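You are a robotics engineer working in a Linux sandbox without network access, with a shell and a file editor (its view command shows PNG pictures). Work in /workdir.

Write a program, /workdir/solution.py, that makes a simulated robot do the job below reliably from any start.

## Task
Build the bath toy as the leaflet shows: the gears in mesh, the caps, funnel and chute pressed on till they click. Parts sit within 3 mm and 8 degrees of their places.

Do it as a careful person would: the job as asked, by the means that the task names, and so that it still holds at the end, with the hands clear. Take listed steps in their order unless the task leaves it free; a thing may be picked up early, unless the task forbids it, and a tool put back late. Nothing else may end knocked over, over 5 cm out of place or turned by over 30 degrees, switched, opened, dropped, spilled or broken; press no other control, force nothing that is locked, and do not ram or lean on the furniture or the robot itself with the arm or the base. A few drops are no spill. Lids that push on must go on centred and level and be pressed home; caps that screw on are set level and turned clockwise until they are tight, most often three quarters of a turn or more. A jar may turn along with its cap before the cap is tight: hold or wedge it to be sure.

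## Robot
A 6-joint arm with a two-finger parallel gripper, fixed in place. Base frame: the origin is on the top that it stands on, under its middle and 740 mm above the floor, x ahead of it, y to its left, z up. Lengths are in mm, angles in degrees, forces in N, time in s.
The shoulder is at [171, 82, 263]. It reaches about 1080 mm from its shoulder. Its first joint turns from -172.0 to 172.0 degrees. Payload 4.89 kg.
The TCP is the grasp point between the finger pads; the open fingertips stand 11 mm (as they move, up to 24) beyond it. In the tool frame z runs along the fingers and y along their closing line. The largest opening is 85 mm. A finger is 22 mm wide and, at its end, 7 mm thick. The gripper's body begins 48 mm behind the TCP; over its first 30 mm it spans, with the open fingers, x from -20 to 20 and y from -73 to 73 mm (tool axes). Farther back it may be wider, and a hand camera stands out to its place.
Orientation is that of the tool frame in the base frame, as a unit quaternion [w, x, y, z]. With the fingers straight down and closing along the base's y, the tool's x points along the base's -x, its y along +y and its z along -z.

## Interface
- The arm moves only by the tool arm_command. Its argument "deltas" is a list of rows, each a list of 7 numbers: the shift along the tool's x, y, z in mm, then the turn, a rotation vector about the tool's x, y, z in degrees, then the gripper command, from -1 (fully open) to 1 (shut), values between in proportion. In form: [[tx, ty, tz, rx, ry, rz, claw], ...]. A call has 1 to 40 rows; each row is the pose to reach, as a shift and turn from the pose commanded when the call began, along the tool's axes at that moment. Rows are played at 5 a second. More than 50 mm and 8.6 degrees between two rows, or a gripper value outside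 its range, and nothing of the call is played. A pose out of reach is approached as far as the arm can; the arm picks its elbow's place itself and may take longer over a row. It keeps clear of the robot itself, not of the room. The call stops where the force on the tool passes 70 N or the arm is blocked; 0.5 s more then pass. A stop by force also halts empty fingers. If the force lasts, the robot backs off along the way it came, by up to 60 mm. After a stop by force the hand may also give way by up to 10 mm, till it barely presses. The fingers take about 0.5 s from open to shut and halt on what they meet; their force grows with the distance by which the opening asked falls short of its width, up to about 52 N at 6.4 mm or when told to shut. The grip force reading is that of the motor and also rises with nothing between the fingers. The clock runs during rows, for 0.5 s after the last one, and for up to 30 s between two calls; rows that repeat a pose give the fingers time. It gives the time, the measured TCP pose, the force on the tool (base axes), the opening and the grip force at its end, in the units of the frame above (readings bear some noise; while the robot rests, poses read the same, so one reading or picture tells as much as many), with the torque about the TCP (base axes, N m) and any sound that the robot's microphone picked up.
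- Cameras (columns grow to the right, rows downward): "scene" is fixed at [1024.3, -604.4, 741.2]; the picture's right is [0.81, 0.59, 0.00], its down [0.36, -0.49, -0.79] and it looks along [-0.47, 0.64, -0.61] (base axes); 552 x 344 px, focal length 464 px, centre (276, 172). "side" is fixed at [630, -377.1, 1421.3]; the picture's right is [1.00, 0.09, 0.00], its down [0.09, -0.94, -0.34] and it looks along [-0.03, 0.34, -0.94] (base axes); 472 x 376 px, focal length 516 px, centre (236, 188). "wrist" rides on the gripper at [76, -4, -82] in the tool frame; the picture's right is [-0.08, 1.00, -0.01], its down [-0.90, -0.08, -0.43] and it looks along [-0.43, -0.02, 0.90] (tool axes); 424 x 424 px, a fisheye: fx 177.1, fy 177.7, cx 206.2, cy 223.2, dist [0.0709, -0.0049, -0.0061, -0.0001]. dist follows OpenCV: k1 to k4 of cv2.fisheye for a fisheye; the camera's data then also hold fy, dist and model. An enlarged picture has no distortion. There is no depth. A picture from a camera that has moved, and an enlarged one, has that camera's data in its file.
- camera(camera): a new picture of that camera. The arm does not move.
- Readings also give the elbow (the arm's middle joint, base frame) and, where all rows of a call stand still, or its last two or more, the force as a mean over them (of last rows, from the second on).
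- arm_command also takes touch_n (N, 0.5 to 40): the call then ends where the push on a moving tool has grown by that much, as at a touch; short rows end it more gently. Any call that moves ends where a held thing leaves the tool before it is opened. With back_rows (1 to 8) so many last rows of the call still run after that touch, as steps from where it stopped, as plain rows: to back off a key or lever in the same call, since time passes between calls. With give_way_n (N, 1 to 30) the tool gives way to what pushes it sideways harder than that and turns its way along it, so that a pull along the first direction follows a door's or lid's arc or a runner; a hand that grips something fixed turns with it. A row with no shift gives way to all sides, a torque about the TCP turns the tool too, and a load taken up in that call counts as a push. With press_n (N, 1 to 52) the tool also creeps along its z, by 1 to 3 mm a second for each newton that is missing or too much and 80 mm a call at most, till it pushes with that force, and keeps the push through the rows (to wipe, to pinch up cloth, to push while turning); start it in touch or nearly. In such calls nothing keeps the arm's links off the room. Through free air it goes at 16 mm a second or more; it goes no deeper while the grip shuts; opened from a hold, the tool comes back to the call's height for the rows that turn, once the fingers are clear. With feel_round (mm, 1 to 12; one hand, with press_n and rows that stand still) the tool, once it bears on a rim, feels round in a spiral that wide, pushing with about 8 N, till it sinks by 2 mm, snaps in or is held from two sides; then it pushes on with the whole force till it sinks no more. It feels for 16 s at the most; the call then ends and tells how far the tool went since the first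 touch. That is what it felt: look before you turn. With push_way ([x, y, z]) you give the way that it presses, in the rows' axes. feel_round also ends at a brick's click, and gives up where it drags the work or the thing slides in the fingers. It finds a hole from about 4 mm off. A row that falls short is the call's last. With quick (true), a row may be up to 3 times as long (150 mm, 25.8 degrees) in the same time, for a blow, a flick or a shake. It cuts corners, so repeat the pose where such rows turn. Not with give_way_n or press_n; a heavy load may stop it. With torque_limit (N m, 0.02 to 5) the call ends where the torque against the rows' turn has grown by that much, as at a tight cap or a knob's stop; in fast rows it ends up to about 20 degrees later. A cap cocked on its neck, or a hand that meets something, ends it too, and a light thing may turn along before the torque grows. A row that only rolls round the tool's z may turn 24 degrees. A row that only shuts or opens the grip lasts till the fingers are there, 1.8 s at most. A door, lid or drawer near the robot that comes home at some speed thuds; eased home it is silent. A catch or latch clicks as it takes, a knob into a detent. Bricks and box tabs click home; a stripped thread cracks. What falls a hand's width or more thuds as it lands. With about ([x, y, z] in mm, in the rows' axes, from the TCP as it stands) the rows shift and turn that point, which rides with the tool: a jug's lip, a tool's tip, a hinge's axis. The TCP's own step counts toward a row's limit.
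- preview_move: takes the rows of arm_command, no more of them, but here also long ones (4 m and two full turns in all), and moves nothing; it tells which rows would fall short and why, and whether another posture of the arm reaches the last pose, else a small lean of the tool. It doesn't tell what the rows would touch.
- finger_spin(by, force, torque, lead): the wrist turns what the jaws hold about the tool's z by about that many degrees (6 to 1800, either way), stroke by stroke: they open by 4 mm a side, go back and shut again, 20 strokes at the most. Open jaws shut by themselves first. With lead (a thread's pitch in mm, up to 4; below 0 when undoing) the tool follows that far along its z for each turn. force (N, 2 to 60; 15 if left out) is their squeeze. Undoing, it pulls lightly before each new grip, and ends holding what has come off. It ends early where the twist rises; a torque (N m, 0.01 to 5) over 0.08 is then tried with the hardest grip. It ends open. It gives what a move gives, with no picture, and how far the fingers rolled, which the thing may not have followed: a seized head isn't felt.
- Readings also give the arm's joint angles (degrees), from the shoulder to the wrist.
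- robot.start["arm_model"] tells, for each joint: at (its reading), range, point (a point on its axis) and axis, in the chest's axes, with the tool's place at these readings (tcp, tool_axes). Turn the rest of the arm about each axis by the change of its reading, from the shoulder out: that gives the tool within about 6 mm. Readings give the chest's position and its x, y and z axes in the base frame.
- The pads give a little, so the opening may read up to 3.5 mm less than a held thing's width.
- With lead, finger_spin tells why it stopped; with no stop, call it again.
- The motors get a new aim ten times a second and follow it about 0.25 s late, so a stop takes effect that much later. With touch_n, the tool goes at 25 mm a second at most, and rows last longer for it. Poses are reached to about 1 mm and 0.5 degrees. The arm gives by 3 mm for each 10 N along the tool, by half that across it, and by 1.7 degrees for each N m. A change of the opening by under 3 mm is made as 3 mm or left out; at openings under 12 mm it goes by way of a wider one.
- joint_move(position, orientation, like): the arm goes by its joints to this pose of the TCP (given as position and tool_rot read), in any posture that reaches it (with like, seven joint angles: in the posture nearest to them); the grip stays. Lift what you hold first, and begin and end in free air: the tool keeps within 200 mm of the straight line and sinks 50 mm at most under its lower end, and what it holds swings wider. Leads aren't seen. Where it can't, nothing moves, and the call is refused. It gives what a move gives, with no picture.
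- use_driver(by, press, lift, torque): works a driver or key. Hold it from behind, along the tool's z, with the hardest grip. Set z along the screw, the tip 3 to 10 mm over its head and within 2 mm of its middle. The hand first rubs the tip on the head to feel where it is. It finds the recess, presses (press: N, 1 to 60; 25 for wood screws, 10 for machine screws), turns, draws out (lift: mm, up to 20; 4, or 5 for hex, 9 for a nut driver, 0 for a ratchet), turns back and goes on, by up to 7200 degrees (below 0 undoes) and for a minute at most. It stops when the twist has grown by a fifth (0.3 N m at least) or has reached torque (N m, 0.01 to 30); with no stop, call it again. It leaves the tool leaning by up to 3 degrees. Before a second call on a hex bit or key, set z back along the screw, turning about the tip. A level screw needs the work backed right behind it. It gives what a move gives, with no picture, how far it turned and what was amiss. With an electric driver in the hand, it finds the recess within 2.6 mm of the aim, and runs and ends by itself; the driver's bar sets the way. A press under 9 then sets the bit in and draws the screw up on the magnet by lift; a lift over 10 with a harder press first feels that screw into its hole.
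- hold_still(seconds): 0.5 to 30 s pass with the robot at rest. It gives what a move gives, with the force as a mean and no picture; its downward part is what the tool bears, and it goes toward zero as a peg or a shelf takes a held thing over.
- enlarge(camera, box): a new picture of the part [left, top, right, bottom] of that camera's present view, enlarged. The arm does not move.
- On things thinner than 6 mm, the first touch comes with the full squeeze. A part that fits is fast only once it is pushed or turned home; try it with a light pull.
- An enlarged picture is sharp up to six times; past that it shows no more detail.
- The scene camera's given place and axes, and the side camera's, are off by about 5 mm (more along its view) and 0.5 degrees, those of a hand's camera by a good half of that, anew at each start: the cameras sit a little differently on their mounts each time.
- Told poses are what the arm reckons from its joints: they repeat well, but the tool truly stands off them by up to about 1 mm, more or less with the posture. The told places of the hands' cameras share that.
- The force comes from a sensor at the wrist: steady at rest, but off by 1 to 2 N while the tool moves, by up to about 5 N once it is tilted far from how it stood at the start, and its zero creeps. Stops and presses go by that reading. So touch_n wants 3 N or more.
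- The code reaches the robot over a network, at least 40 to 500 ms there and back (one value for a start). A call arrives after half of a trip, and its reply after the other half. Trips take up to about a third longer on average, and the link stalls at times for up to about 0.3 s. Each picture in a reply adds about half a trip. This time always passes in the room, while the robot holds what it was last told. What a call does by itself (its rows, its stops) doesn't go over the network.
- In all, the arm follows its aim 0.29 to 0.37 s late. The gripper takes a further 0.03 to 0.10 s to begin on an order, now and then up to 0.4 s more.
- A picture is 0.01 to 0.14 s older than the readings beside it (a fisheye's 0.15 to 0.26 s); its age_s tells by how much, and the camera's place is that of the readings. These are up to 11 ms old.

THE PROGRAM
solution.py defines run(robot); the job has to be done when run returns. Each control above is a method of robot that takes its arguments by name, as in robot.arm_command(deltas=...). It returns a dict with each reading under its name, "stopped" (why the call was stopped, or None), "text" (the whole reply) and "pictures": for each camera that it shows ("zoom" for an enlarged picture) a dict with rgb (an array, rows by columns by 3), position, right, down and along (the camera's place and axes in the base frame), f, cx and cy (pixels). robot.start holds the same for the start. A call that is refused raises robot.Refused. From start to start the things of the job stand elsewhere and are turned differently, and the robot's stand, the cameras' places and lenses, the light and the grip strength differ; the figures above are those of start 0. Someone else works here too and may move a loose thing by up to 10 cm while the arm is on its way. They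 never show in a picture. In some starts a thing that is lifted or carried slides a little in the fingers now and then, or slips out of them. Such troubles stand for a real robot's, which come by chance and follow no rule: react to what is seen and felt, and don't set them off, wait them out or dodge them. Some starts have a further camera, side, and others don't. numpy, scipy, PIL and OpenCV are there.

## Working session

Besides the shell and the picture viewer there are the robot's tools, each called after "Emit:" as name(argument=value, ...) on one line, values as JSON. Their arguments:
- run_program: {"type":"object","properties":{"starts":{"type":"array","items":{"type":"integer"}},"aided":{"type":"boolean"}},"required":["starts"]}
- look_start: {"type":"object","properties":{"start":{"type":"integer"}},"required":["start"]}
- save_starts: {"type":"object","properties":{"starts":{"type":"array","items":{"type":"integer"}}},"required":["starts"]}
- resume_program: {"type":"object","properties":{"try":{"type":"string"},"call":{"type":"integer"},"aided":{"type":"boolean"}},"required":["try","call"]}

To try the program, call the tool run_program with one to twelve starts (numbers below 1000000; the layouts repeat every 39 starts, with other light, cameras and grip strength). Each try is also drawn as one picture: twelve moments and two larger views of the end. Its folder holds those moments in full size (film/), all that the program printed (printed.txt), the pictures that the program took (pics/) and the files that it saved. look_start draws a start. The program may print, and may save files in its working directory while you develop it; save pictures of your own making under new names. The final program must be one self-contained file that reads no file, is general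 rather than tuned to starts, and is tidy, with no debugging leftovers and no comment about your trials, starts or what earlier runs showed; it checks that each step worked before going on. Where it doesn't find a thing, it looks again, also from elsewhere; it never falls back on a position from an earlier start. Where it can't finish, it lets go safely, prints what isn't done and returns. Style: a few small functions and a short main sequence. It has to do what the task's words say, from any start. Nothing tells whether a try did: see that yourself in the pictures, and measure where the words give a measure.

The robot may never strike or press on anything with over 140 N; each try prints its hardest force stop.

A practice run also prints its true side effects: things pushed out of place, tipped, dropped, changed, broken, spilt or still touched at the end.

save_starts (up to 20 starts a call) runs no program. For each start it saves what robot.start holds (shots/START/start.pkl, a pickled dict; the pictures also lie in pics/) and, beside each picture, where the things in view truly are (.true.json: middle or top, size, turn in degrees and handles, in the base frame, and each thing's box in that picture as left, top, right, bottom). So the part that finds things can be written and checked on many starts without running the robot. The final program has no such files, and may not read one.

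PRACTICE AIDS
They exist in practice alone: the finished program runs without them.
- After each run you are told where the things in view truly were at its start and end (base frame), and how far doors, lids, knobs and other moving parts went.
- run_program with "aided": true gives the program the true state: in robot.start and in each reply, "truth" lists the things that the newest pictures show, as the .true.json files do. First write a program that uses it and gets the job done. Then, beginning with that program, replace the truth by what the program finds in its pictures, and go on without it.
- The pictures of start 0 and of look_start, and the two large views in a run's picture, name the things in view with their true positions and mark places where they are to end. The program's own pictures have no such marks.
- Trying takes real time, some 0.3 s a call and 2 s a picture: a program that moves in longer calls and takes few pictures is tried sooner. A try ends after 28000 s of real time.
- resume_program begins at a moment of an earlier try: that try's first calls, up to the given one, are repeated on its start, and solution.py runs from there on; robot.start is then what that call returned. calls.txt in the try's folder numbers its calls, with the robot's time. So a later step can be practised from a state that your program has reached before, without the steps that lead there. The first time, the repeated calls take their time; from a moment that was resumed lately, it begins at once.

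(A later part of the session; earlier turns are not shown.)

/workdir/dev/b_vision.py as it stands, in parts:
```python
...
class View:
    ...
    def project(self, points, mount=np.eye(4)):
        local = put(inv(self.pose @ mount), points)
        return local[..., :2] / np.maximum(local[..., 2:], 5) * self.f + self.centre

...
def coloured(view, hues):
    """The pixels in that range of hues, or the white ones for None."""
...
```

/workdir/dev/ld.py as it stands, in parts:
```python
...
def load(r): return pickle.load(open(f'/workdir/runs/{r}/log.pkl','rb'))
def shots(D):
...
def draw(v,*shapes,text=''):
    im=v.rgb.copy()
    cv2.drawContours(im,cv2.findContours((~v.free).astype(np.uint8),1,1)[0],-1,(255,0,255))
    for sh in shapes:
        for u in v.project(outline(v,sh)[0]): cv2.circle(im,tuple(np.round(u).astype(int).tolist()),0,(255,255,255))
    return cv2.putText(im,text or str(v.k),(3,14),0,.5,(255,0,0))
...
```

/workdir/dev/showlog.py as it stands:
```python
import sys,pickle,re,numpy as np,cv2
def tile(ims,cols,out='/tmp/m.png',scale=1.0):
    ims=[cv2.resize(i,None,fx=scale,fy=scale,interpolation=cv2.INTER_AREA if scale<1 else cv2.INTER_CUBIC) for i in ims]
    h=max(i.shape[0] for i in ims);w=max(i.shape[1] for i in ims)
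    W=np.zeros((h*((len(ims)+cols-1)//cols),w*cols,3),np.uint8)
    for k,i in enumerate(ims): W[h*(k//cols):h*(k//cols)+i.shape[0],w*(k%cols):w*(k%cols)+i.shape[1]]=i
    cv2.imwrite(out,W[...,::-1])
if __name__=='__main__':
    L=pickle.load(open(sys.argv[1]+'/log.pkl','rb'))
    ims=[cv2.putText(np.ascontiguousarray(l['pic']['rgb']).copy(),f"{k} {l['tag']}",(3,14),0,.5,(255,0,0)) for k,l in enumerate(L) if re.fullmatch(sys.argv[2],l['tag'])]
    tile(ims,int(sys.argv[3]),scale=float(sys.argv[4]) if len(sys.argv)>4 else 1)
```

```bash
cd /workdir && cat dev/f_plan.py dev/g_job.py dev/z_wrap.py
```

```text
# ---------------------------------------------------------------- choosing a grip

OPEN_BY, LOOSE_BY = 13, 7  # how much wider than a part the jaws open to take it and to leave it
CARRY = 90  # the nominal height of a carried part's underside


@dataclass
class Grip:
    tool: np.ndarray  # the tool's pose in the part's frame
    width: float
    cost: float = 0


def grips(part, pitches):
    """The ways to hold the part with the fingers leaning by one of these angles."""
    yaws, rolls = ((0, 180), range(-20, 21, 10)) if part.symmetry == 360 else (range(0, 360, 15), (0,))
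    for rank, (y, floor, width) in enumerate(part.grips):
        for yaw, pitch, roll, aside in product(yaws, pitches, rolls if any(pitches) else (0,), (0, -4, 4)):
            shift, lean = np.clip(pitch / 6, -5, 5), np.radians(abs(pitch))
            pivot = frame(0, y, floor + 6 * np.cos(lean) + (11 - abs(shift)) * np.sin(lean), yaw)
            tool = pivot @ frame(aside, pitch=pitch, roll=roll) @ DOWN @ frame(shift, 0, 6 - fingertip(width))
            yield Grip(tool, width, 4 * rank + abs(pitch) / 3 + 2 * abs(roll) + abs(aside))


def backed(tool, height):
    """The tool's pose, drawn back along its fingers till it is that much higher."""
    return tool @ frame(z=height / min(tool[2, 2], -0.5))


def has_room(arm, obstacles, tool, gap, lift):
    """Whether the arm can come down to that pose from `lift` higher up."""
    if obstacles.clearance(np.concatenate([arm.hand(backed(tool, z), gap) for z in (0, lift / 4, lift / 2)])) < 0.5:
        return False
    low, high = arm.solve(tool), arm.solve(backed(tool, lift))
    return (low is not None and high is not None and abs(low - high).max() < 90
            and obstacles.clearance(arm.balls(low, gap)) > 0 and obstacles.clearance(arm.balls(high, gap)) > 8)


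def way_out(bench, part):
    """The least level shift that draws the part out from under the board, the stand or the paddle wheel."""
    def plan(solids):
        return cv2.convexHull(np.concatenate(solids)[:, :2].astype(np.float32))

    wheel = [other.solids[2] for other in bench.built.values() if other.name == WHEEL.name]
    pairs = [(plan(low), plan([roof + rim for rim in lathe([(3, 0)], sides=8)]))
             for roof in bench.on_board(SLAB) + ROBOT_STAND[:1] + wheel
             if (low := [solid for solid in part.solids if solid[:, 2].min() < roof[:, 2].min() + 1])]
    for shift in sorted(np.float32(list(product(range(-60, 61, 2), repeat=2))), key=norm):
        if not any(cv2.intersectConvexConvex(low + shift, roof)[0] > 0 for low, roof in pairs):
            return frame(*shift)
    return frame()


def lift_of(bench, part):
    return max(bench.height(CARRY) - part.corners[:, 2].min(), 20)


def free_places(bench, part):
    """Upright poses for the part on bare table, the nearest first."""
    obstacles = bench.obstacles(but=part)
    points = put(bench.board, box(range(-400, 401, 40), range(-280, 161, 40), (0,)))
    ring = np.concatenate([lathe([(r, 12)], sides=16) for r in np.linspace(5, part.radius + 35, 6)])
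    points = [p for p in points if 400 < norm(p[:2]) < 800 and obstacles.clearance(as_balls(p + ring)) > 10]
    return [frame(*point) for point in sorted(points, key=lambda point: norm(point - part.middle))[:12:2]]


def set_down(arm, bench, obstacles, part, grip, place, turns):
    """The part's pose at that place, in the first of the turns that leaves the arm room; else None."""
    def roll(goal):
        tools = [pose @ grip.tool for pose in (part.pose, goal)]
        return abs(wrap(np.subtract(*[bearing(tool[:, 1]) - bearing(tool[:, 3]) for tool in tools])))

    lift = lift_of(bench, part.at(place))
    goals = sorted([place @ frame(yaw=turn) for turn in turns], key=roll)
    return next((goal for goal in goals if has_room(arm, obstacles, goal @ grip.tool, grip.width + LOOSE_BY, lift)), None)


def usable_grips(arm, bench, obstacles, part, pitches):
    """The grips for which the arm has room where the part lies, the best first."""
    options, freed = [], part.moved(way_out(bench, part)).corners
    for grip in grips(part, pitches):
        tool = part.pose @ grip.tool
        room = obstacles.clearance(arm.hand(tool, grip.width + OPEN_BY))
        if room > 0.5:
            roll = abs(wrap(bearing(tool[:, 1]) - bearing(arm.pose[:, 1])))
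            options.append((grip.cost - 1.5 * min(room, 6) + roll / 90, grip))
    for _, grip in sorted(options, key=lambda option: option[0]):
        tool = part.pose @ grip.tool
        lifted = np.concatenate([freed + (backed(tool, z) - tool)[:3, 3] for z in range(10, 70, 10)])
        if (tilt_of(tool) > 170 or obstacles.clearance(as_balls(lifted)) > 0) and has_room(
                arm, obstacles, tool, grip.width + OPEN_BY, lift_of(bench, part)):
            yield grip


def straight_plans(arm, bench, obstacles, part, seat):
    """The grips that bring the part to its seat, each with the part's pose there."""
    for grip in usable_grips(arm, bench, obstacles, part, [0]):
        goal = set_down(arm, bench, obstacles, part, grip, seat, np.arange(0, 360, part.symmetry))
        if goal is not None:
            yield grip, goal


def detours(arm, bench, obstacles, part, seat):
    """The grips that bring the part to a place where it can be gripped better, each with its pose there."""
    places = free_places(bench, part)
    turns = bearing(seat[:, 0]) + np.arange(-90, 91 if part.symmetry == 360 else 270, 30)
    for grip in islice(usable_grips(arm, bench, obstacles, part, range(-60, 61, 12)), 40):
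        for place in places:
            goal = set_down(arm, bench, obstacles, part, grip, place, turns)
            if goal is not None and any(straight_plans(arm, bench, obstacles, part.at(goal), seat)):
                yield grip, goal
                break


def choose_grip(arm, bench, part, seat):
    """A grip, the pose to which it brings the part, and the arm's way to above the part."""
    arm.jaws(part.grips[0][2] + OPEN_BY)
    for plans in (straight_plans, detours):
        for grip, goal in islice(plans(arm, bench, bench.obstacles(but=part), part, seat), 15):
            tool = part.pose @ grip.tool
            way = route(arm, bench.obstacles(), backed(tool, lift_of(bench, part)), [backed(tool, z) for z in (30, -2)])
            if way is not None:
                return grip, goal, way
    raise Trouble(f"the {part.name} can't be gripped where it lies")


# ---------------------------------------------------------------- handling parts

def take(arm, bench, part, grip):
    """Grips the part, after a last look at it, and lifts it."""
    arm.line(backed(part.pose @ grip.tool, 40))
    now = fitted(part, [bench.zoom(arm, part.middle, part.radius + 20)], [2, 2, 0, 2])
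    print("  last look", (now.middle - part.middle).round(1), round(now.score, 2))  #D
    if now.score < 0.5 * part.score or norm(now.middle - part.middle) > 4:
        raise Trouble(f"the {part.name} has moved")
    tool = frame(*(now.middle - part.middle) / 2) @ part.pose @ grip.tool
    arm.settle(backed(tool, 30))
    free = arm.line(tool, 5, touch_n=6)
    if norm((arm.pose - tool)[:3, 3]) > 3:
        raise Trouble(f"the fingers did not get down beside the {part.name}")
    if not free:
        arm.rise(2)
    held = part.at(inv(arm.pose) @ tool @ inv(grip.tool))
    for gap in (grip.width - 1, 0):
        arm.jaws(gap)
        if abs(arm.gap - grip.width) > 4 or norm(arm.reading["wrist_force"]) > 20:
            raise Trouble(f"the fingers missed the {part.name}")
    arm.held = held
    bench.loose.remove(part)
    freed = frame(z=1) @ way_out(bench, part) @ arm.pose
    for pose in (freed, backed(freed, lift_of(bench, part))):
        if not arm.line(pose, 5, touch_n=10):
            raise Trouble(f"the {part.name} could not be lifted")


def look_in_hand(arm):
    """Measures how the part sits in the fingers: as it was gripped, or slid and turned between the pads."""
    held, pads = arm.held.moved(arm.pose), arm.pose @ frame(z=fingertip(arm.gap) - 8)
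    view = arm.zoom(held.middle, held.radius + 15)
    kept = fitted(held, [view], [1, 1, 0, 2], pads)
    across = frame(yaw=bearing(pads[:, 1]))
    turns = [across @ frame(roll=tilt) @ inv(across) for tilt in range(-40, 41, 5)]
    slid = [fitted(part, [view], [5, 1, 5, 5, 10], pads) for part in (kept, best_turns([patch_of(view, held, [])], held, turns)[0])]
    if held.name == CAP.name: slid = [fitted(kept, [view], [5, 1, 5], pads)]
    arm.robot.truth_in_hand(arm)  #D
    for f in [kept] + slid:  #D
        print("  in hand", round(f.score, 2), (inv(pads) @ f.pose @ inv(held.pose) @ pads)[:3, 3].round(1), turn_of(inv(pads) @ f.pose @ inv(held.pose) @ pads).round(1))  #D
    unmoved = norm(kept.middle - held.middle) < 1.8
    best = max([kept] + slid, key=lambda part: part.score + 0.15 * (part is kept and unmoved))
    arm.robot.extra.setdefault("drawn", []).append((len(arm.robot.log), best.solids))  #D
    if best.score < 0.3:
        raise Trouble(f"the {held.name} does not sit right in the fingers")
    arm.held = best.moved(inv(arm.pose))


def bring(arm, bench, goal, above):
    """Carries the held part to that height above its goal and lines it up."""
    def tool(height):
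        return frame(z=height) @ goal @ inv(arm.held.pose)

    follow(arm, route(arm, bench.obstacles(), tool(lift_of(bench, arm.held.at(goal)))))
    if not arm.line(tool(above + 6), 5, touch_n=6):
        arm.rise(10)
    if arm.gap < 8:
        raise Trouble(f"the {arm.held.name} has slipped out")
    look_in_hand(arm)
    arm.settle(tool(above), arm.held.pose[:3, 3], 0.5)


def lower(arm, goal):
    """Lowers the held part till it bears on something; tells how far above its goal that is."""
    def short():
        return (arm.pose @ arm.held.pose)[2, 3] - goal[2, 3]

    arm.line(frame(z=-short() - 4) @ arm.pose, 3, touch_n=6)
    print("  lower", round(short(), 1), ((arm.pose @ arm.held.pose)[:2, 3] - goal[:2, 3]).round(1))  #D
    if arm.gap < 8:
        raise Trouble(f"the {arm.held.name} has slipped out")
    return short()


def release(arm):
    """Opens the fingers and rises clear; gives the part as it was left."""
    part, arm.held = arm.held and arm.held.moved(arm.pose), None
    arm.jaws(arm.gap + LOOSE_BY + 1)
    arm.rise(60)
    arm.jaws(85)
    return part


def put_down(arm, bench, goal):
    follow(arm, route(arm, bench.obstacles(), frame(z=50) @ goal @ inv(arm.held.pose)))
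    lower(arm, goal)
    bench.loose.insert(0, release(arm))


def slip_on(arm, seat):
    """Lowers the held part over its post, turning a gear till its teeth drop into mesh."""
    part, short = arm.held, lower(arm, seat)
    if short > part.bore - 2.5:
        arm.play([arm.pose] * 5, press_n=9, feel_round=4)
        print("  feel", arm.reading["text"])  #D
        arm.rise(1.5)
        short = lower(arm, seat)
    if short > part.bore - 2.5:
        raise Trouble(f"the {part.name} does not go over its post")
    for _ in range(9 if part.teeth else 0):
        if short < 3.5:
            return
        spin = frame(z=2.5, yaw=np.copysign(6.5, arm.reading["joint angles"][6]))
        axle = frame(*(arm.pose @ part.pose)[:3, 3])
        arm.line(axle @ spin @ inv(axle) @ arm.pose)
        short = lower(arm, seat)


def press(arm, forces):
    """Pushes down harder and harder till something clicks; tells whether it did."""
    for force in forces:
        if not arm.clicked:
            arm.play([arm.pose] * 6, press_n=force)
    return arm.clicked


def press_home(arm, bench, part):
    """Presses on the part with the fingertips."""
    y, height, gap = part.push
    obstacles = bench.obstacles()
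    tools = [part.pose @ frame(0, y, height + fingertip(gap), yaw) @ DOWN for yaw in range(90, 450, 180 if gap else 30)]
    tools = [tool for tool in tools if has_room(arm, obstacles, backed(tool, 3), gap, 50)]
    if not tools:
        raise Trouble(f"there is no room to press the {part.name}")
    tool = min(tools, key=lambda tool: norm(turn_of(inv(arm.pose) @ tool)))
    arm.jaws(gap)
    follow(arm, route(arm, bench.obstacles(also=[part]), frame(z=50) @ tool))
    arm.settle(frame(z=12) @ tool)
    arm.line(frame(z=-3) @ tool, 3, touch_n=5)
    press(arm, (12, 20, 28, 35, 41, 46, 50, 52))
    print("  pressed", arm.clicked, (arm.pose - tool)[:3, 3].round(1))  #D
    arm.rise(60)
    arm.jaws(85)


def inspect(arm, bench, part):
    """The part as it is seen on its seat; None if it isn't there."""
    go_look(arm, bench.obstacles(also=[part]), part.middle, 220, 28)
    view = arm.zoom(part.middle, part.radius + 20)
    spins = [frame(yaw=yaw) for yaw in np.arange(0, part.symmetry % 360 + 1, 3.75)]
    part = max([part.at(part.pose @ spin) for spin in spins], key=lambda part: agreement(view, part.solids))
    seen = fitted(part, [view], [1, 1, 5, 3])
    print("  inspect", (seen.middle - part.middle).round(1), round(seen.score, 2))  #D
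    return seen if seen.score > 0.45 and norm(seen.middle - part.middle) < 4.5 else None


def mount(arm, bench, seat):
    """Puts the held part on its seat and lets go of it."""
    bring(arm, bench, seat, arm.held.bore + 4)
    slip_on(arm, seat)
    if len(arm.held.push):
        press(arm, (10, 18, 24))
    release(arm)


def recover(arm, bench):
    """Frees the hand after a mishap and looks at what lies under it."""
    if arm.held and arm.gap > 8:
        with suppress(Trouble):
            arm.rise(lift_of(bench, arm.held.moved(arm.pose)))
            part, grip = arm.held.moved(arm.pose), Grip(inv(arm.held.pose), arm.gap)
            for place in free_places(bench, part):
                goal = set_down(arm, bench, bench.obstacles(), part, grip, place, range(0, 360, 30))
                if goal is not None:
                    follow(arm, route(arm, bench.obstacles(), frame(z=50) @ goal @ grip.tool))
                    break
        with suppress(Trouble):
            lower(arm, bench.board)
    below = [*put(arm.pose, [0, 0, 20])[:2], bench.height(0)]
    release(arm)
    with suppress(Trouble):
        scan(arm, bench, below, 330)


def fetch(arm, bench, seated):
    """Brings a loose part of that kind to the seat, by way of a handier place if need be."""
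    for _ in range(4):
        part = find_part(arm, bench, seated)
        grip, goal, way = choose_grip(arm, bench, part, seated.pose)
        print("  grip", round(180 - tilt_of(grip.tool)), grip.cost, goal[:3, 3].round())  #D
        follow(arm, way)
        take(arm, bench, part, grip)
        if np.allclose(goal[:, 3], seated.pose[:, 3]):
            return mount(arm, bench, goal)
        put_down(arm, bench, goal)


def add_part(arm, bench, step, doubt):
    """Does one step of the leaflet, beginning anew after a mishap. In doubt, it looks at the seat first."""
    kind, *place, yaw = step
    seated = kind.sized(bench.scale).at(bench.board @ frame(*np.multiply(place, bench.scale), yaw))
    for attempt in range(8):
        print("STEP", kind.name)  #D
        try:
            if not (seen := (doubt or attempt) and inspect(arm, bench, seated)):
                fetch(arm, bench, seated)
            if not (seen := seen or inspect(arm, bench, seated)):
                raise Trouble(f"the {kind.name} is not on its seat")
            bench.loose = [part for part in bench.loose if norm(part.middle[:2] - seen.middle[:2]) > 25]
            if len(kind.push) and not arm.clicked:
                press_home(arm, bench, seated)
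            return seen
        except Trouble as trouble:
            print(f"Trying again: {trouble}")
            recover(arm, bench)
    raise Trouble(f"the {kind.name} could not be fitted")


def build(arm, bench):
    """Goes through the leaflet; where something is heard to pop off, through the pressed parts once more."""
    for rounds in range(4):
        for step in STEPS:
            arm.heard = ""
            if step not in bench.built or rounds and step[0].push:
                bench.built.pop(step, None)
                bench.built[step] = add_part(arm, bench, step, rounds > 0)
            if "pop" in arm.heard:
                break
        else:
            return
    raise Trouble("parts keep popping off")


def run(robot):
    arm, bench = Arm(robot), None
    try:
        bench = find_board(arm)
        measure_board(arm, bench)
        survey(arm, bench, NEAR_PLACES)
        build(arm, bench)
        print("The bath toy is built.")
    except Trouble as trouble:
        left = [step[0].name for step in STEPS if not (bench and step in bench.built)]
        print(f"Not done: {', '.join(left)} ({trouble}).")
    arm.rise(40)


import pickle as _pickle, time as _time, sys as _sys, io as _io, builtins as _b
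_run = run
_KN={'stopped','text','t','position','tool_rot','wrist_force','wrist_torque','finger_gap','grasp_force','joint angles','elbow',"joints allow a turn about the tool's z of",'chest position','chest axes','pictures','mean force','truth'}
class _Proxy:
    def __init__(s, robot, out):
        s.robot, s.start, s.Refused, s.log, s.tag, s.extra, s.out = robot, robot.start, robot.Refused, [], '', {}, out
    def truth_in_hand(s, arm):
        t=s.log[-1]['r'].get('truth')
        if not t: return
        t=t['things'] if isinstance(t,dict) else t
        h=arm.held.moved(arm.pose);c=h.corners;m=(c.min(0)+c.max(0))/2 if h.symmetry<360 else h.middle
        t=min(t,key=lambda t:norm(np.subtract(t['centre'],m)))
        s.out.write(f"  TRUTH {t['name']} d{(arm.pose[:3,:3].T@np.subtract(t['centre'],m)).round(1)} tilt {t['tilt']}\n")
    def __getattr__(s, name):
        def f(**kw):
            st=[];fr=_sys._getframe(1)
            while fr and fr.f_code.co_name!='run': st.append(fr.f_code.co_name);fr=fr.f_back
            try: r = getattr(s.robot, name)(**kw)
            except s.Refused as e:
                s.out.write(f'REFUSED {name} {e}\n');s.log.append(dict(name=name,kw=kw,r=None,err=str(e),tag=s.tag,stack=st));raise
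            s.log.append(dict(name=name, kw=kw, r=r, tag=s.tag, stack=st))
            if name=='arm_command' or r.get('heard'):
                s.out.write(f"    #{len(s.log)} t{r['t']} {'<'.join(st[:3])} n{len(kw.get('deltas',[]))} { {k:v for k,v in kw.items() if k!='deltas'} or ''} p{r['position']} f{r['wrist_force']} g{r['finger_gap']} {(r['stopped'] or '')[:70]} { {k:v for k,v in r.items() if k not in _KN and not k.startswith('stopped')} or ''}\n")
            elif name=='enlarge': s.out.write(f"    #{len(s.log)} pic {'<'.join(st[1:3])}\n")
            return r
        return f
def run(robot):
    global print
    out=_io.StringIO();p = _Proxy(robot,out);t=_time.process_time()
    print=lambda *a,**k:_b.print(*a,file=out)
    try: _run(p)
    finally:
        _pickle.dump(dict(start=robot.start, log=p.log, **p.extra), open('log.pkl', 'wb'))
        open('trace.txt','w').write(out.getvalue())
        _b.print('\n'.join(l[:150] for l in out.getvalue().splitlines() if l.startswith(('Trying','REFUSED','Not done','The bath')))[-450:],'cpu',round(_time.process_time()-t))
```

```bash
cd /workdir && cat dev/tr.sh dev/sv.py dev/ld.py dev/ed.py; grep -n -E "loose|STEP|Trying|found|Not done" runs/019_start2/trace.txt | cut -c1-260 | head -70
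```

```text
grep -v -e ' pic ' -e '^    loose' /workdir/runs/$1_start$2/trace.txt | awk '!/^    #/ || /stopped|heard|lean|short|ended/' | grep -v '<lower n.*changed by as much' | cut -c1-${3:-170}
exec(open('/workdir/dev/ld.py').read())
import re
ims=[]
for r in sys.argv[1].split(','):
    D=load(r if 'start' in r else r.replace(':','_start'))
    for v in shots(D):
        a=sys.argv[2]
        m=re.fullmatch(r'(\d+)-(\d+)',a)
        if (int(m[1])<=v.k<=int(m[2])) if m else (re.search(a,'<'.join(v.stack)) or str(v.k) in a.split(',')):
            ims.append(draw(v,*[s for k,s in D.get('drawn',[]) if k==v.k][-1:],text=f'{r} {v.k} '+[s for s in v.stack if s!='zoom'][0]))
tile(ims[:int(sys.argv[5]) if len(sys.argv)>5 else 99],int(sys.argv[3]),scale=float(sys.argv[4]))
import sys,pickle,time,glob;sys.path.insert(0,'/workdir/dev')
from showlog import tile
exec(''.join(open(f).read() for f in sorted(glob.glob('/workdir/dev/[a-y]_*.py'))))
np.set_printoptions(suppress=True,precision=2,linewidth=200)
def load(r): return pickle.load(open(f'/workdir/runs/{r}/log.pkl','rb'))
def shots(D):
    last=D['start']
    for k,c in enumerate(D['log']):
        r=c['r']
        if not r: continue
        if 'position' in r: last=r
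        if 'zoom' in r['pictures']:
            a=Arm.__new__(Arm);a.reading=last
            hand=[s+2*np.sign(s-s.mean(0)) for s in hand_shape(a.gap)]
            v=View(r['pictures']['zoom'],D.get('mount',np.eye(4)),D.get('white',(1,1,1)),placed(a.pose,hand));v.rgb=np.ascontiguousarray(r['pictures']['zoom']['rgb']);v.tag=c['tag'];v.k=k+1;v.tool=a.pose;v.stack=c['stack'];v.gap=a.gap
            yield v
def draw(v,*shapes,text=''):
    im=v.rgb.copy()
    cv2.drawContours(im,cv2.findContours((~v.free).astype(np.uint8),1,1)[0],-1,(255,0,255))
    for sh in shapes:
        for u in v.project(outline(v,sh)[0]): cv2.circle(im,tuple(np.round(u).astype(int).tolist()),0,(255,255,255))
    return cv2.putText(im,text or str(v.k),(3,14),0,.5,(255,0,0))
SH={'paddle wheel':(WHEEL,np.eye(4)),'large gear':(LARGE_GEAR,np.eye(4)),'small gear':(SMALL_GEAR,np.eye(4)),'hub cap':(CAP,np.eye(4)),'toy funnel':(FUNNEL,frame(0,-5.8)),'water chute':(CHUTE,frame(-4.7,-12,0,-14))}
def true_part(t,sc):
    o=SH[t['name']][1].copy();o[:3,3]*=sc
    return SH[t['name']][0].sized(sc).at(frame(*t['centre'][:2],t['foot_top_z'][0],t['yaw'])@o)
OLD=['008_start0','008_start1','008_start18','008_start21','008_start24','009_start32','009_start19','009_start35','007_start28']
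def rep(f,*pairs):
    import glob
    f=glob.glob(f'/workdir/dev/{f}_*.py')[0];s=open(f).read()
    for a,b in zip(pairs[::2],pairs[1::2]):
        assert s.count(a)==1,(f,s.count(a),a)
        s=s.replace(a,b)
    open(f,'w').write(s)
def redef(f,name,new):
    import glob,re
    f=glob.glob(f'/workdir/dev/{f}_*.py')[0];s=open(f).read()
    m=re.search(r'^( *)(def|class) '+name+r'\b.*\n(?:(?:\1 +.*|)\n)*',s,re.M);assert m,name
    body=m.group(0);tail=body[len(body.rstrip('\n')):]
    open(f,'w').write(s[:m.start()]+(new.strip('\n')+tail if new.strip() else '')+s[m.end():])
27:    loose [('cap', 0.82, 362.0, -561.0), ('cap', 0.74, 299.0, -450.0)]
30:    loose [('paddle wheel', 0.87, 780.0, -450.0), ('cap', 0.82, 362.0, -561.0), ('cap', 0.74, 299.0, -450.0)]
33:    loose [('paddle wheel', 0.93, 781.0, -450.0), ('large gear', 0.89, 719.0, -355.0), ('cap', 0.82, 362.0, -561.0), ('cap', 0.74, 299.0, -450.0)]
36:    loose [('paddle wheel', 0.93, 781.0, -450.0), ('large gear', 0.89, 719.0, -355.0), ('funnel', 0.89, 572.0, -221.0), ('cap', 0.82, 362.0, -561.0), ('small gear', 0.81, 313.0, -345.0), ('cap', 0.74, 299.0, -450.0)]
39:    loose [('paddle wheel', 0.93, 781.0, -450.0), ('large gear', 0.89, 719.0, -355.0), ('funnel', 0.89, 572.0, -221.0), ('cap', 0.82, 362.0, -561.0), ('small gear', 0.81, 313.0, -345.0), ('chute', 0.79, 80.0, -338.0), ('cap', 0.74, 299.0, -450.0)]
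42:    loose [('chute', 0.94, 79.0, -339.0), ('paddle wheel', 0.93, 781.0, -450.0), ('large gear', 0.89, 719.0, -355.0), ('funnel', 0.89, 572.0, -221.0), ('small gear', 0.81, 313.0, -345.0)]
43:STEP large gear
47:    loose [('paddle wheel', 0.95, 781.0, -450.0), ('chute', 0.94, 79.0, -339.0), ('large gear', 0.92, 720.0, -355.0), ('funnel', 0.89, 572.0, -221.0), ('small gear', 0.81, 313.0, -345.0)]
53:  found large gear [ 719.8 -354.2    7.3] tilt 0 score 0.88
83:STEP small gear
86:    loose [('paddle wheel', 0.95, 781.0, -450.0), ('chute', 0.94, 79.0, -339.0), ('funnel', 0.89, 572.0, -221.0), ('small gear', 0.86, 313.0, -345.0)]
92:  found small gear [ 312.4 -344.3    8.2] tilt 0 score 0.8
131:STEP paddle wheel
134:    loose [('paddle wheel', 0.97, 781.0, -450.0), ('chute', 0.94, 79.0, -339.0), ('funnel', 0.89, 572.0, -221.0)]
140:  found paddle wheel [ 781.4 -449.     7.7] tilt 0 score 0.99
153:Trying again: the paddle wheel could not be lifted
159:    loose [('paddle wheel', 0.97, 780.0, -449.0), ('chute', 0.94, 79.0, -339.0), ('funnel', 0.89, 572.0, -221.0)]
160:STEP paddle wheel
166:    loose [('paddle wheel', 0.97, 781.0, -450.0), ('chute', 0.94, 79.0, -339.0), ('funnel', 0.89, 572.0, -221.0)]
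172:  found paddle wheel [ 780.9 -448.8    7.3] tilt 0 score 0.98
202:STEP cap
205:    loose [('chute', 0.94, 79.0, -339.0), ('funnel', 0.89, 572.0, -221.0)]
208:    loose [('chute', 0.94, 79.0, -339.0), ('funnel', 0.89, 572.0, -221.0)]
211:    loose [('chute', 0.94, 79.0, -339.0), ('funnel', 0.89, 572.0, -221.0)]
214:    loose [('chute', 0.94, 79.0, -339.0), ('funnel', 0.89, 571.0, -220.0)]
217:    loose [('chute', 0.94, 79.0, -339.0), ('funnel', 0.89, 571.0, -220.0)]
220:    loose [('chute', 0.95, 80.0, -338.0), ('funnel', 0.89, 571.0, -220.0)]
224:    loose [('chute', 0.95, 80.0, -338.0), ('funnel', 0.89, 571.0, -220.0)]
227:    loose [('chute', 0.95, 80.0, -338.0), ('funnel', 0.89, 571.0, -220.0)]
230:    loose [('chute', 0.95, 80.0, -338.0), ('funnel', 0.92, 571.0, -220.0)]
233:    loose [('chute', 0.95, 80.0, -338.0), ('funnel', 0.87, 571.0, -220.0)]
238:    loose [('chute', 0.95, 80.0, -338.0), ('funnel', 0.87, 571.0, -220.0)]
246:    loose [('chute', 0.95, 80.0, -338.0), ('funnel', 0.87, 571.0, -220.0)]
249:    loose [('chute', 0.94, 80.0, -340.0), ('funnel', 0.87, 571.0, -220.0)]
252:    loose [('chute', 0.94, 80.0, -340.0), ('funnel', 0.87, 571.0, -220.0)]
255:    loose [('chute', 0.94, 80.0, -340.0), ('funnel', 0.87, 571.0, -220.0), ('cap', 0.44, 300.0, -450.0)]
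258:    loose [('chute', 0.94, 80.0, -340.0), ('funnel', 0.87, 571.0, -220.0)]
261:    loose [('chute', 0.94, 80.0, -340.0), ('funnel', 0.87, 571.0, -220.0)]
264:    loose [('chute', 0.94, 80.0, -340.0), ('funnel', 0.87, 571.0, -220.0)]
267:    loose [('chute', 0.94, 80.0, -340.0), ('funnel', 0.87, 571.0, -220.0)]
270:    loose [('chute', 0.94, 80.0, -340.0), ('funnel', 0.89, 571.0, -221.0)]
273:    loose [('chute', 0.94, 80.0, -340.0), ('funnel', 0.89, 571.0, -221.0)]
276:    loose [('chute', 0.95, 79.0, -338.0), ('funnel', 0.89, 571.0, -221.0), ('cap', 0.5, 301.0, -451.0)]
279:    loose [('chute', 0.95, 79.0, -338.0), ('funnel', 0.89, 571.0, -221.0)]
282:    loose [('cap', 0.96, 362.0, -561.0), ('chute', 0.95, 79.0, -338.0), ('cap', 0.94, 300.0, -451.0), ('funnel', 0.89, 571.0, -221.0)]
286:    loose [('chute', 0.95, 79.0, -338.0), ('funnel', 0.89, 571.0, -221.0), ('cap', 0.78, 429.0, -426.0)]
293:  found cap [ 435.6 -434.2   20.3] tilt 0 score 0.15
297:    loose [('chute', 0.95, 79.0, -338.0), ('funnel', 0.89, 571.0, -221.0), ('cap', 0.82, 362.0, -561.0), ('cap', 0.78, 299.0, -450.0)]
301:    loose [('chute', 0.95, 79.0, -338.0), ('funnel', 0.89, 571.0, -221.0)]
305:    loose [('cap', 0.96, 362.0, -561.0), ('chute', 0.95, 79.0, -338.0), ('funnel', 0.89, 571.0, -221.0), ('cap', 0.85, 299.0, -451.0)]
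308:    loose [('chute', 0.95, 79.0, -338.0), ('funnel', 0.89, 571.0, -221.0), ('cap', 0.6, 362.0, -561.0), ('cap', 0.47, 299.0, -450.0)]
314:  found cap [ 362.1 -560.7   -1. ] tilt 0 score 0.96
347:STEP cap
350:    loose [('chute', 0.95, 79.0, -338.0), ('funnel', 0.89, 571.0, -221.0)]
353:    loose [('chute', 0.95, 79.0, -338.0), ('funnel', 0.89, 571.0, -221.0)]
356:    loose [('chute', 0.95, 79.0, -338.0), ('funnel', 0.89, 571.0, -221.0)]
359:    loose [('chute', 0.95, 79.0, -338.0), ('funnel', 0.89, 571.0, -221.0)]
362:    loose [('chute', 0.95, 79.0, -338.0), ('funnel', 0.88, 571.0, -221.0)]
365:    loose [('chute', 0.95, 79.0, -338.0), ('funnel', 0.88, 571.0, -221.0)]
368:    loose [('chute', 0.95, 80.0, -338.0), ('funnel', 0.88, 571.0, -221.0)]
372:    loose [('chute', 0.95, 80.0, -338.0), ('funnel', 0.88, 571.0, -221.0)]
375:    loose [('chute', 0.95, 80.0, -338.0), ('funnel', 0.88, 571.0, -221.0)]
378:    loose [('chute', 0.95, 80.0, -338.0), ('funnel', 0.92, 571.0, -220.0)]
381:    loose [('chute', 0.95, 80.0, -338.0), ('funnel', 0.88, 571.0, -220.0)]
386:    loose [('chute', 0.95, 80.0, -338.0), ('funnel', 0.88, 571.0, -220.0)]
394:    loose [('chute', 0.95, 80.0, -338.0), ('funnel', 0.88, 571.0, -220.0)]
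397:    loose [('chute', 0.93, 79.0, -340.0), ('funnel', 0.88, 571.0, -220.0)]
400:    loose [('chute', 0.94, 80.0, -340.0), ('funnel', 0.88, 571.0, -220.0), ('cap', 0.76, 302.0, -451.0)]
403:    loose [('chute', 0.94, 80.0, -340.0), ('funnel', 0.88, 571.0, -220.0)]
406:    loose [('chute', 0.94, 80.0, -340.0), ('funnel', 0.88, 571.0, -220.0), ('cap', 0.52, 300.0, -450.0)]
```

```bash
cd /workdir && ls runs/019_start2 runs/019_start2/film; ls shots/2 shots/2/pics
```

```text
runs/019_start2:
calls.txt
film
film.png
log.pkl
pics
printed.txt
solution.py
trace.txt

runs/019_start2/film:
00_0s.png
01_46s.png
02_96s.png
03_200s.png
04_308s.png
05_472s.png
06_649s.png
07_805s.png
08_994s.png
09_1361s.png
10_1679s.png
11_2026s.png
shots/2:
pics
start.pkl

shots/2/pics:
000_scene.json
000_scene.png
000_scene.true.json
000_side.json
000_side.png
000_side.true.json
000_wrist.json
000_wrist.png
000_wrist.true.json
```

```bash
cd /workdir && grep -n white runs/019_start*/trace.txt; cat > /tmp/v1.py <<'E'
exec(open('/workdir/dev/ld.py').read())
D=load('019_start2')
ims=[]
for v in list(shots(D)):
    if 'scan' in v.stack and len(ims)<12:
        m=coloured(v,None)
        table=np.median(np.append(v.saturation[v.free & (abs(v.saturation - 0.21) < 0.15)], 0.2))
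        print(v.k,table)
        ims.append(draw(v))
        ims.append(np.dstack([np.uint8(np.clip(v.saturation*600,0,255))]*2+[m*255]))
tile(ims,4,scale=0.6)
E
python3 /tmp/v1.py
```

```text
runs/019_start1/trace.txt:23:white [1.0000234  1.0142388  0.98727214]
runs/019_start10/trace.txt:23:white [1.0048623 1.0348845 0.9601848]
runs/019_start11/trace.txt:24:white [1.000838  0.9667572 1.0341437]
runs/019_start12/trace.txt:24:white [1.0062709 0.9552108 1.0393443]
runs/019_start13/trace.txt:23:white [0.9891038 1.0040233 1.0089104]
runs/019_start14/trace.txt:23:white [1.0043478 0.998902  0.9970631]
runs/019_start2/trace.txt:23:white [0.93608916 1.0193169  1.045715  ]
runs/019_start4/trace.txt:23:white [1.0056399 1.007473  0.9882245]
runs/019_start5/trace.txt:23:white [1.1356362 0.9437712 0.9207596]
runs/019_start6/trace.txt:23:white [0.9810224 0.997069  1.0224509]
runs/019_start7/trace.txt:23:white [1.0310146 1.0092843 0.9598625]
runs/019_start9/trace.txt:23:white [0.9874998 1.0562074 0.9556337]
45 0.13610635697841644
49 0.13681983202695847
53 0.1074141189455986
57 0.11189649999141693
61 0.13476963341236115
65 0.14524918794631958
```

View /tmp/m.png

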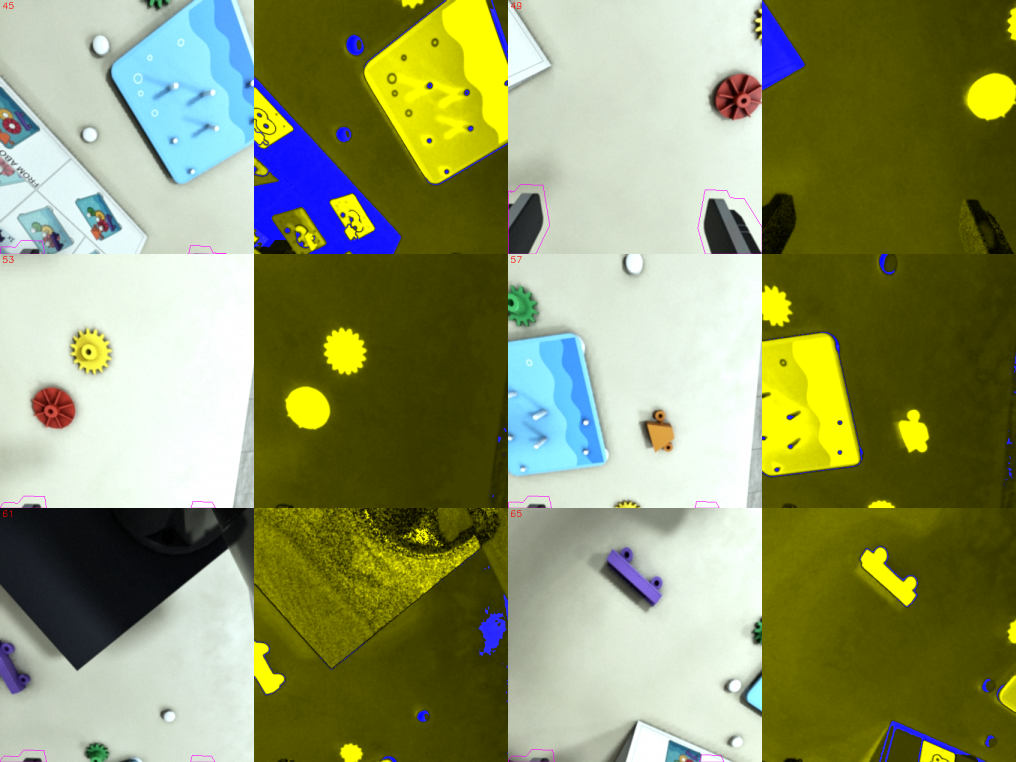

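```bash
cd /workdir && cat > /tmp/v2.py <<'E'
exec(open('/workdir/dev/ld.py').read())
D=load('019_start2')
caps=[(362,-561),(299.5,-450.5),(329,-170)]
ims=[]
for v in list(shots(D)):
    if 'scan' in v.stack and v.k<520:
        for c in caps:
            p=v.project(np.array([*c,0.]))
            x,y=np.round(p).astype(int)
            if 30<x<v.rgb.shape[1]-30 and 30<y<v.rgb.shape[0]-30 and v.free[y,x]:
                cr=v.rgb[y-30:y+30,x-30:x+30]
                print(v.k,c,np.median(cr[26:34,26:34].reshape(-1,3),0),np.median(cr.reshape(-1,3),0))
                ims.append(cv2.putText(cv2.resize(cr,(180,180),interpolation=cv2.INTER_NEAREST),str(v.k),(3,14),0,.5,(255,0,0)))
tile(ims[:30],6,scale=1)
E
python3 /tmp/v2.py
```

```text
45 (362, -561) [237. 255. 255.] [199. 209. 191.]
45 (299.5, -450.5) [239. 255. 255.] [193. 204. 188.]
61 (329, -170) [234. 252. 253.] [210. 222. 206.]
65 (362, -561) [254. 255. 255.] [229. 241. 221.]
65 (299.5, -450.5) [254. 255. 255.] [223. 237. 220.]
109 (299.5, -450.5) [253. 255. 255.] [204. 214. 197.]
229 (362, -561) [254. 255. 255.] [216. 227. 208.]
229 (299.5, -450.5) [254. 255. 255.] [210. 221. 204.]
245 (329, -170) [252. 255. 255.] [231. 244. 227.]
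249 (362, -561) [240. 254. 254.] [212. 224. 205.]
249 (299.5, -450.5) [242.5 254.  254. ] [209. 221. 206.]
266 (329, -170) [252. 255. 255.] [216. 227. 210.]
272 (329, -170) [251. 255. 255.] [227. 240. 221.]
289 (299.5, -450.5) [239.5 254.  254. ] [209. 221. 203.]
293 (362, -561) [241. 254. 255.] [202. 212. 193.]
293 (299.5, -450.5) [245. 255. 255.] [204. 215. 198.]
293 (329, -170) [249. 255. 255.] [226. 240. 229.]
297 (362, -561) [247.5 255.  255. ] [206. 217. 198.]
297 (299.5, -450.5) [250. 255. 255.] [195. 205. 190.]
301 (362, -561) [255. 255. 255.] [229. 241. 220.]
301 (299.5, -450.5) [254.5 255.  255. ] [222. 234. 217.]
317 (329, -170) [253. 255. 255.] [231. 244. 226.]
321 (362, -561) [233. 253. 254.] [206. 217. 199.]
321 (299.5, -450.5) [233.5 252.  254. ] [203. 216. 200.]
325 (362, -561) [251. 255. 255.] [211. 222. 203.]
325 (299.5, -450.5) [252. 255. 255.] [195. 205. 190.]
329 (362, -561) [234. 254. 255.] [197. 207. 189.]
329 (299.5, -450.5) [236.  254.5 255. ] [192. 202. 187.]
334 (362, -561) [251. 255. 255.] [209. 221. 204.]
334 (299.5, -450.5) [251. 255. 255.] [208. 219. 204.]
347 (362, -561) [237. 254. 255.] [199. 209. 191.]
347 (299.5, -450.5) [239. 255. 255.] [194. 204. 189.]
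352 (362, -561) [255. 255. 255.] [218. 230. 211.]
352 (299.5, -450.5) [255. 255. 255.] [217. 229. 213.]
357 (362, -561) [232. 253. 255.] [195. 205. 188.]
357 (299.5, -450.5) [234. 254. 255.] [190. 201. 186.]
361 (362, -561) [244. 254. 254.] [198. 209. 190.]
361 (299.5, -450.5) [245. 255. 255.] [191. 202. 188.]
404 (299.5, -450.5) [252.5 255.  255. ] [197. 208. 192.]
408 (362, -561) [222. 233. 215.] [222. 233. 214.]
408 (299.5, -450.5) [254.5 255.  255. ] [210. 222. 205.]
424 (329, -170) [252. 255. 255.] [232. 245. 228.]
428 (362, -561) [223. 235. 216.] [222. 234. 214.]
428 (299.5, -450.5) [249.5 255.  255. ] [215. 228. 212.]
445 (329, -170) [253. 255. 255.] [217. 229. 211.]
451 (329, -170) [237. 254. 254.] [213. 225. 207.]
468 (299.5, -450.5) [226.5 247.5 250.5] [197. 208. 191.]
472 (299.5, -450.5) [250. 255. 255.] [192. 202. 187.]
476 (362, -561) [211. 222. 204.] [210. 221. 203.]
476 (299.5, -450.5) [246.5 255.  255. ] [199. 210. 194.]
481 (362, -561) [216. 229. 209.] [217. 228. 209.]
481 (299.5, -450.5) [251.5 255.  255. ] [191. 202. 188.]
494 (362, -561) [204. 214. 197.] [204. 215. 197.]
494 (299.5, -450.5) [237.  254.  254.5] [194.  204.5 189. ]
499 (362, -561) [212. 222. 203.] [212. 223. 204.]
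499 (299.5, -450.5) [248. 255. 255.] [192. 202. 187.]
```

View /tmp/m.png

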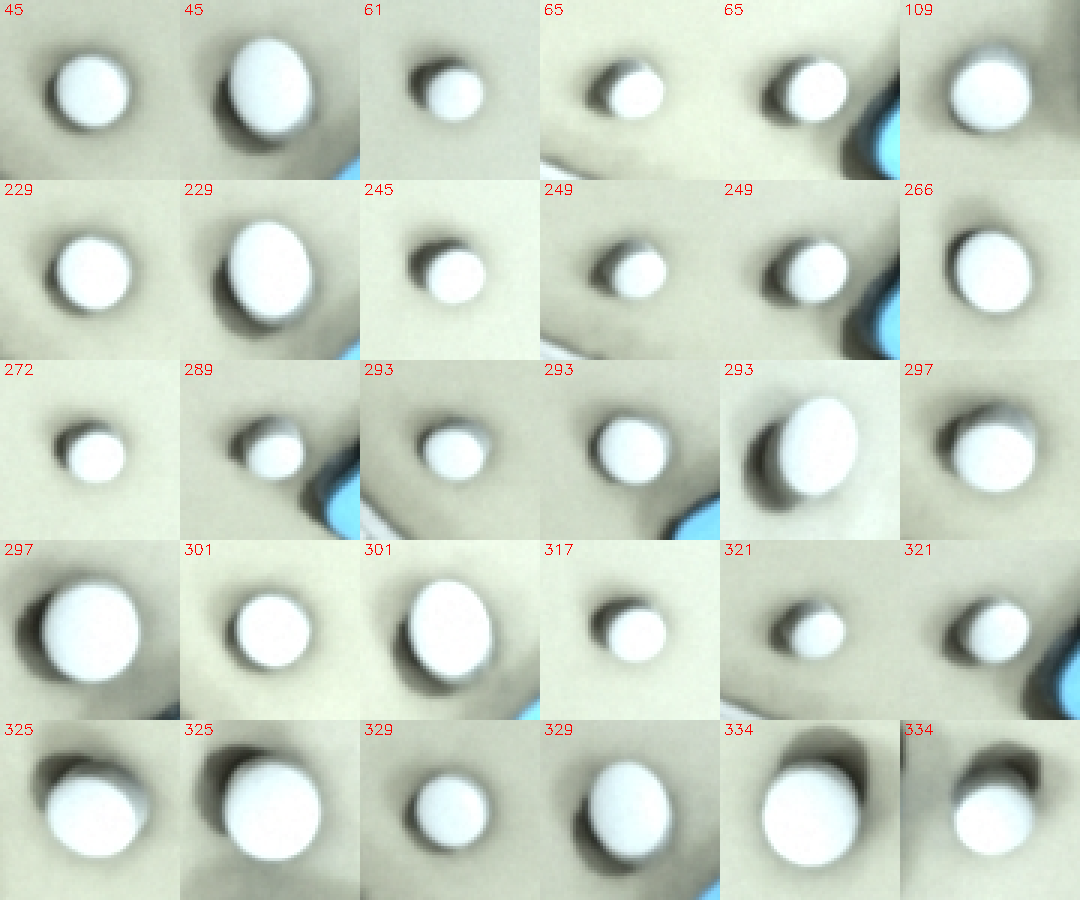

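```bash
cd /workdir && sed -n 140,158p runs/019_start2/trace.txt | cut -c1-220; echo ------; sh dev/tr.sh 019 11 230 | sed -n '/STEP chute/,$p' | head -50
```

```text
  found paddle wheel [ 781.4 -449.     7.7] tilt 0 score 0.99
    #164 t211.6 play<jaws<choose_grip n3  p[779.4, -446.1, 112.6] f[0.1, -1.1, 0.3] g33.5  
  grip 0 0.0 [ 498. -417.    8.]
    #166 t213.1 play<follow<fetch n3  p[781.7, -449.0, 122.3] f[0.0, 0.3, -0.1] g33.5  
    #167 t214.3 play<line<take n2  p[781.7, -448.9, 79.4] f[0.5, -0.3, 0.3] g33.5  
    #169 pic zoom<take
  last look [ 0.1 -0.4  0. ] 0.99
    #170 t217.0 play<line<settle n2  p[781.2, -449.3, 68.3] f[0.6, 0.8, 0.3] g33.5  
    #171 t218.9 play<line<take n6 {'touch_n': 6} p[781.0, -449.2, 39.2] f[0.4, -0.2, 0.8] g33.5  
    #172 t220.5 play<jaws<take n3  p[781.0, -449.2, 39.4] f[0.0, 0.0, 1.4] g19.6  
    #173 t222.1 play<jaws<take n3  p[781.0, -449.2, 39.4] f[0.2, -0.1, 0.9] g19.6  
    #174 t223.0 play<line<take n1 {'touch_n': 10} p[781.1, -449.1, 40.2] f[-0.1, 0.4, -0.4] g19.6  
    #175 t227.1 play<line<take n17 {'touch_n': 10} p[780.9, -449.2, 124.2] f[1.1, 0.2, -1.0] g0.0 stopped in row 17: the held thing left the tool; the commanded pose is 
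Trying again: the paddle wheel could not be lifted
    #176 t228.6 play<jaws<release n3  p[780.9, -449.1, 124.0] f[1.0, 0.2, -0.7] g8.0  
    #177 t230.2 play<line<rise n4  p[781.0, -448.9, 184.3] f[-0.1, 0.7, -1.2] g8.0  
    #178 t232.0 play<jaws<release n3  p[781.0, -449.0, 184.2] f[0.1, 0.9, -0.7] g85.2  
    #180 t233.7 play<follow<go_look n4  p[762.4, -470.5, 232.1] f[0.2, 0.1, -0.7] g85.2  
    #182 pic zoom<scan
------
STEP chute
    PREVIEW would fall short: row 20, 21, 22, 23, 24, 25, 26, 27 (row 20: the arm would meet the robot's body; short by 7.0 mm and 6.0 degrees; no clear posture reaches the last pose from here; it does with the t
    PREVIEW would fall short: row 13, 14 (row 13: the arm would meet the robot's body; short by 22.0 mm and 2.0 degrees; no clear posture reaches the last pose from here; it does with the tool turned by [-14.0, 6
    PREVIEW would fall short: row 12, 13 (row 12: the arm would meet the robot's body; short by 25.0 mm and 4.0 degrees; no clear posture reaches the last pose from here; it does with the tool turned by [-10.0, 1
    upright 0.9 [223.6 -92.3  -4.4] 0.89 [223.8 -92.6  -3.3]
  found chute [ 216.6 -100.9   11.6] tilt 0 score 0.89
Trying again: the chute can't be gripped where it lies
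STEP chute
  inspect [ 6.1 -1.3  1.6] 0.21
    upright 0.91 [224.4 -93.2   4.1] 0.85 [223.5 -92.7  -3.4]
  found chute [ 216.3 -101.    11.6] tilt 0 score 0.85
Trying again: the chute can't be gripped where it lies
STEP chute
  inspect [ 5.9 -0.9  1.6] 0.19
    upright 0.89 [224.1 -92.    2.5] 0.87 [223.6 -92.6  -3.4]
  found chute [ 216.4 -100.8   11.5] tilt 0 score 0.87
Trying again: the chute can't be gripped where it lies
STEP chute
  inspect [ 6.6 -1.1  0.5] 0.21
    upright 0.9 [224.2 -92.4   2. ] 0.83 [224.1 -92.4  -1.4]
  found chute [ 216.9 -100.7   13.6] tilt 0 score 0.83
Trying again: the chute can't be gripped where it lies
STEP chute
  inspect [ 5.6 -0.4  1.6] 0.2
    upright 0.9 [223.5 -92.7  -2.5] 0.89 [223.7 -92.6  -3. ]
  found chute [ 216.5 -100.9   12. ] tilt 0 score 0.89
Trying again: the chute can't be gripped where it lies
STEP chute
  inspect [ 5.9 -0.9  1.9] 0.19
    upright 0.91 [224.3 -92.6   2.9] 0.83 [223.9 -92.6  -0.6]
  found chute [ 216.7 -100.9   14.3] tilt 0 score 0.83
Trying again: the chute can't be gripped where it lies
STEP chute
  inspect [ 6.8 -1.   0.1] 0.2
    upright 0.91 [224.1 -92.9   2.4] 0.89 [224.  -92.7  -2. ]
  found chute [ 216.8 -100.9   13. ] tilt 0 score 0.89
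Trying again: the chute can't be gripped where it lies
STEP chute
  inspect [ 6.  -1.1  1.7] 0.21
    upright 0.9 [224.  -92.6   1.4] 0.84 [223.9 -92.7  -2.3]
  found chute [ 216.7 -100.9   12.7] tilt 0 score 0.84
Trying again: the chute can't be gripped where it lies
Not done: chute, funnel (the chute could not be fitted).
```

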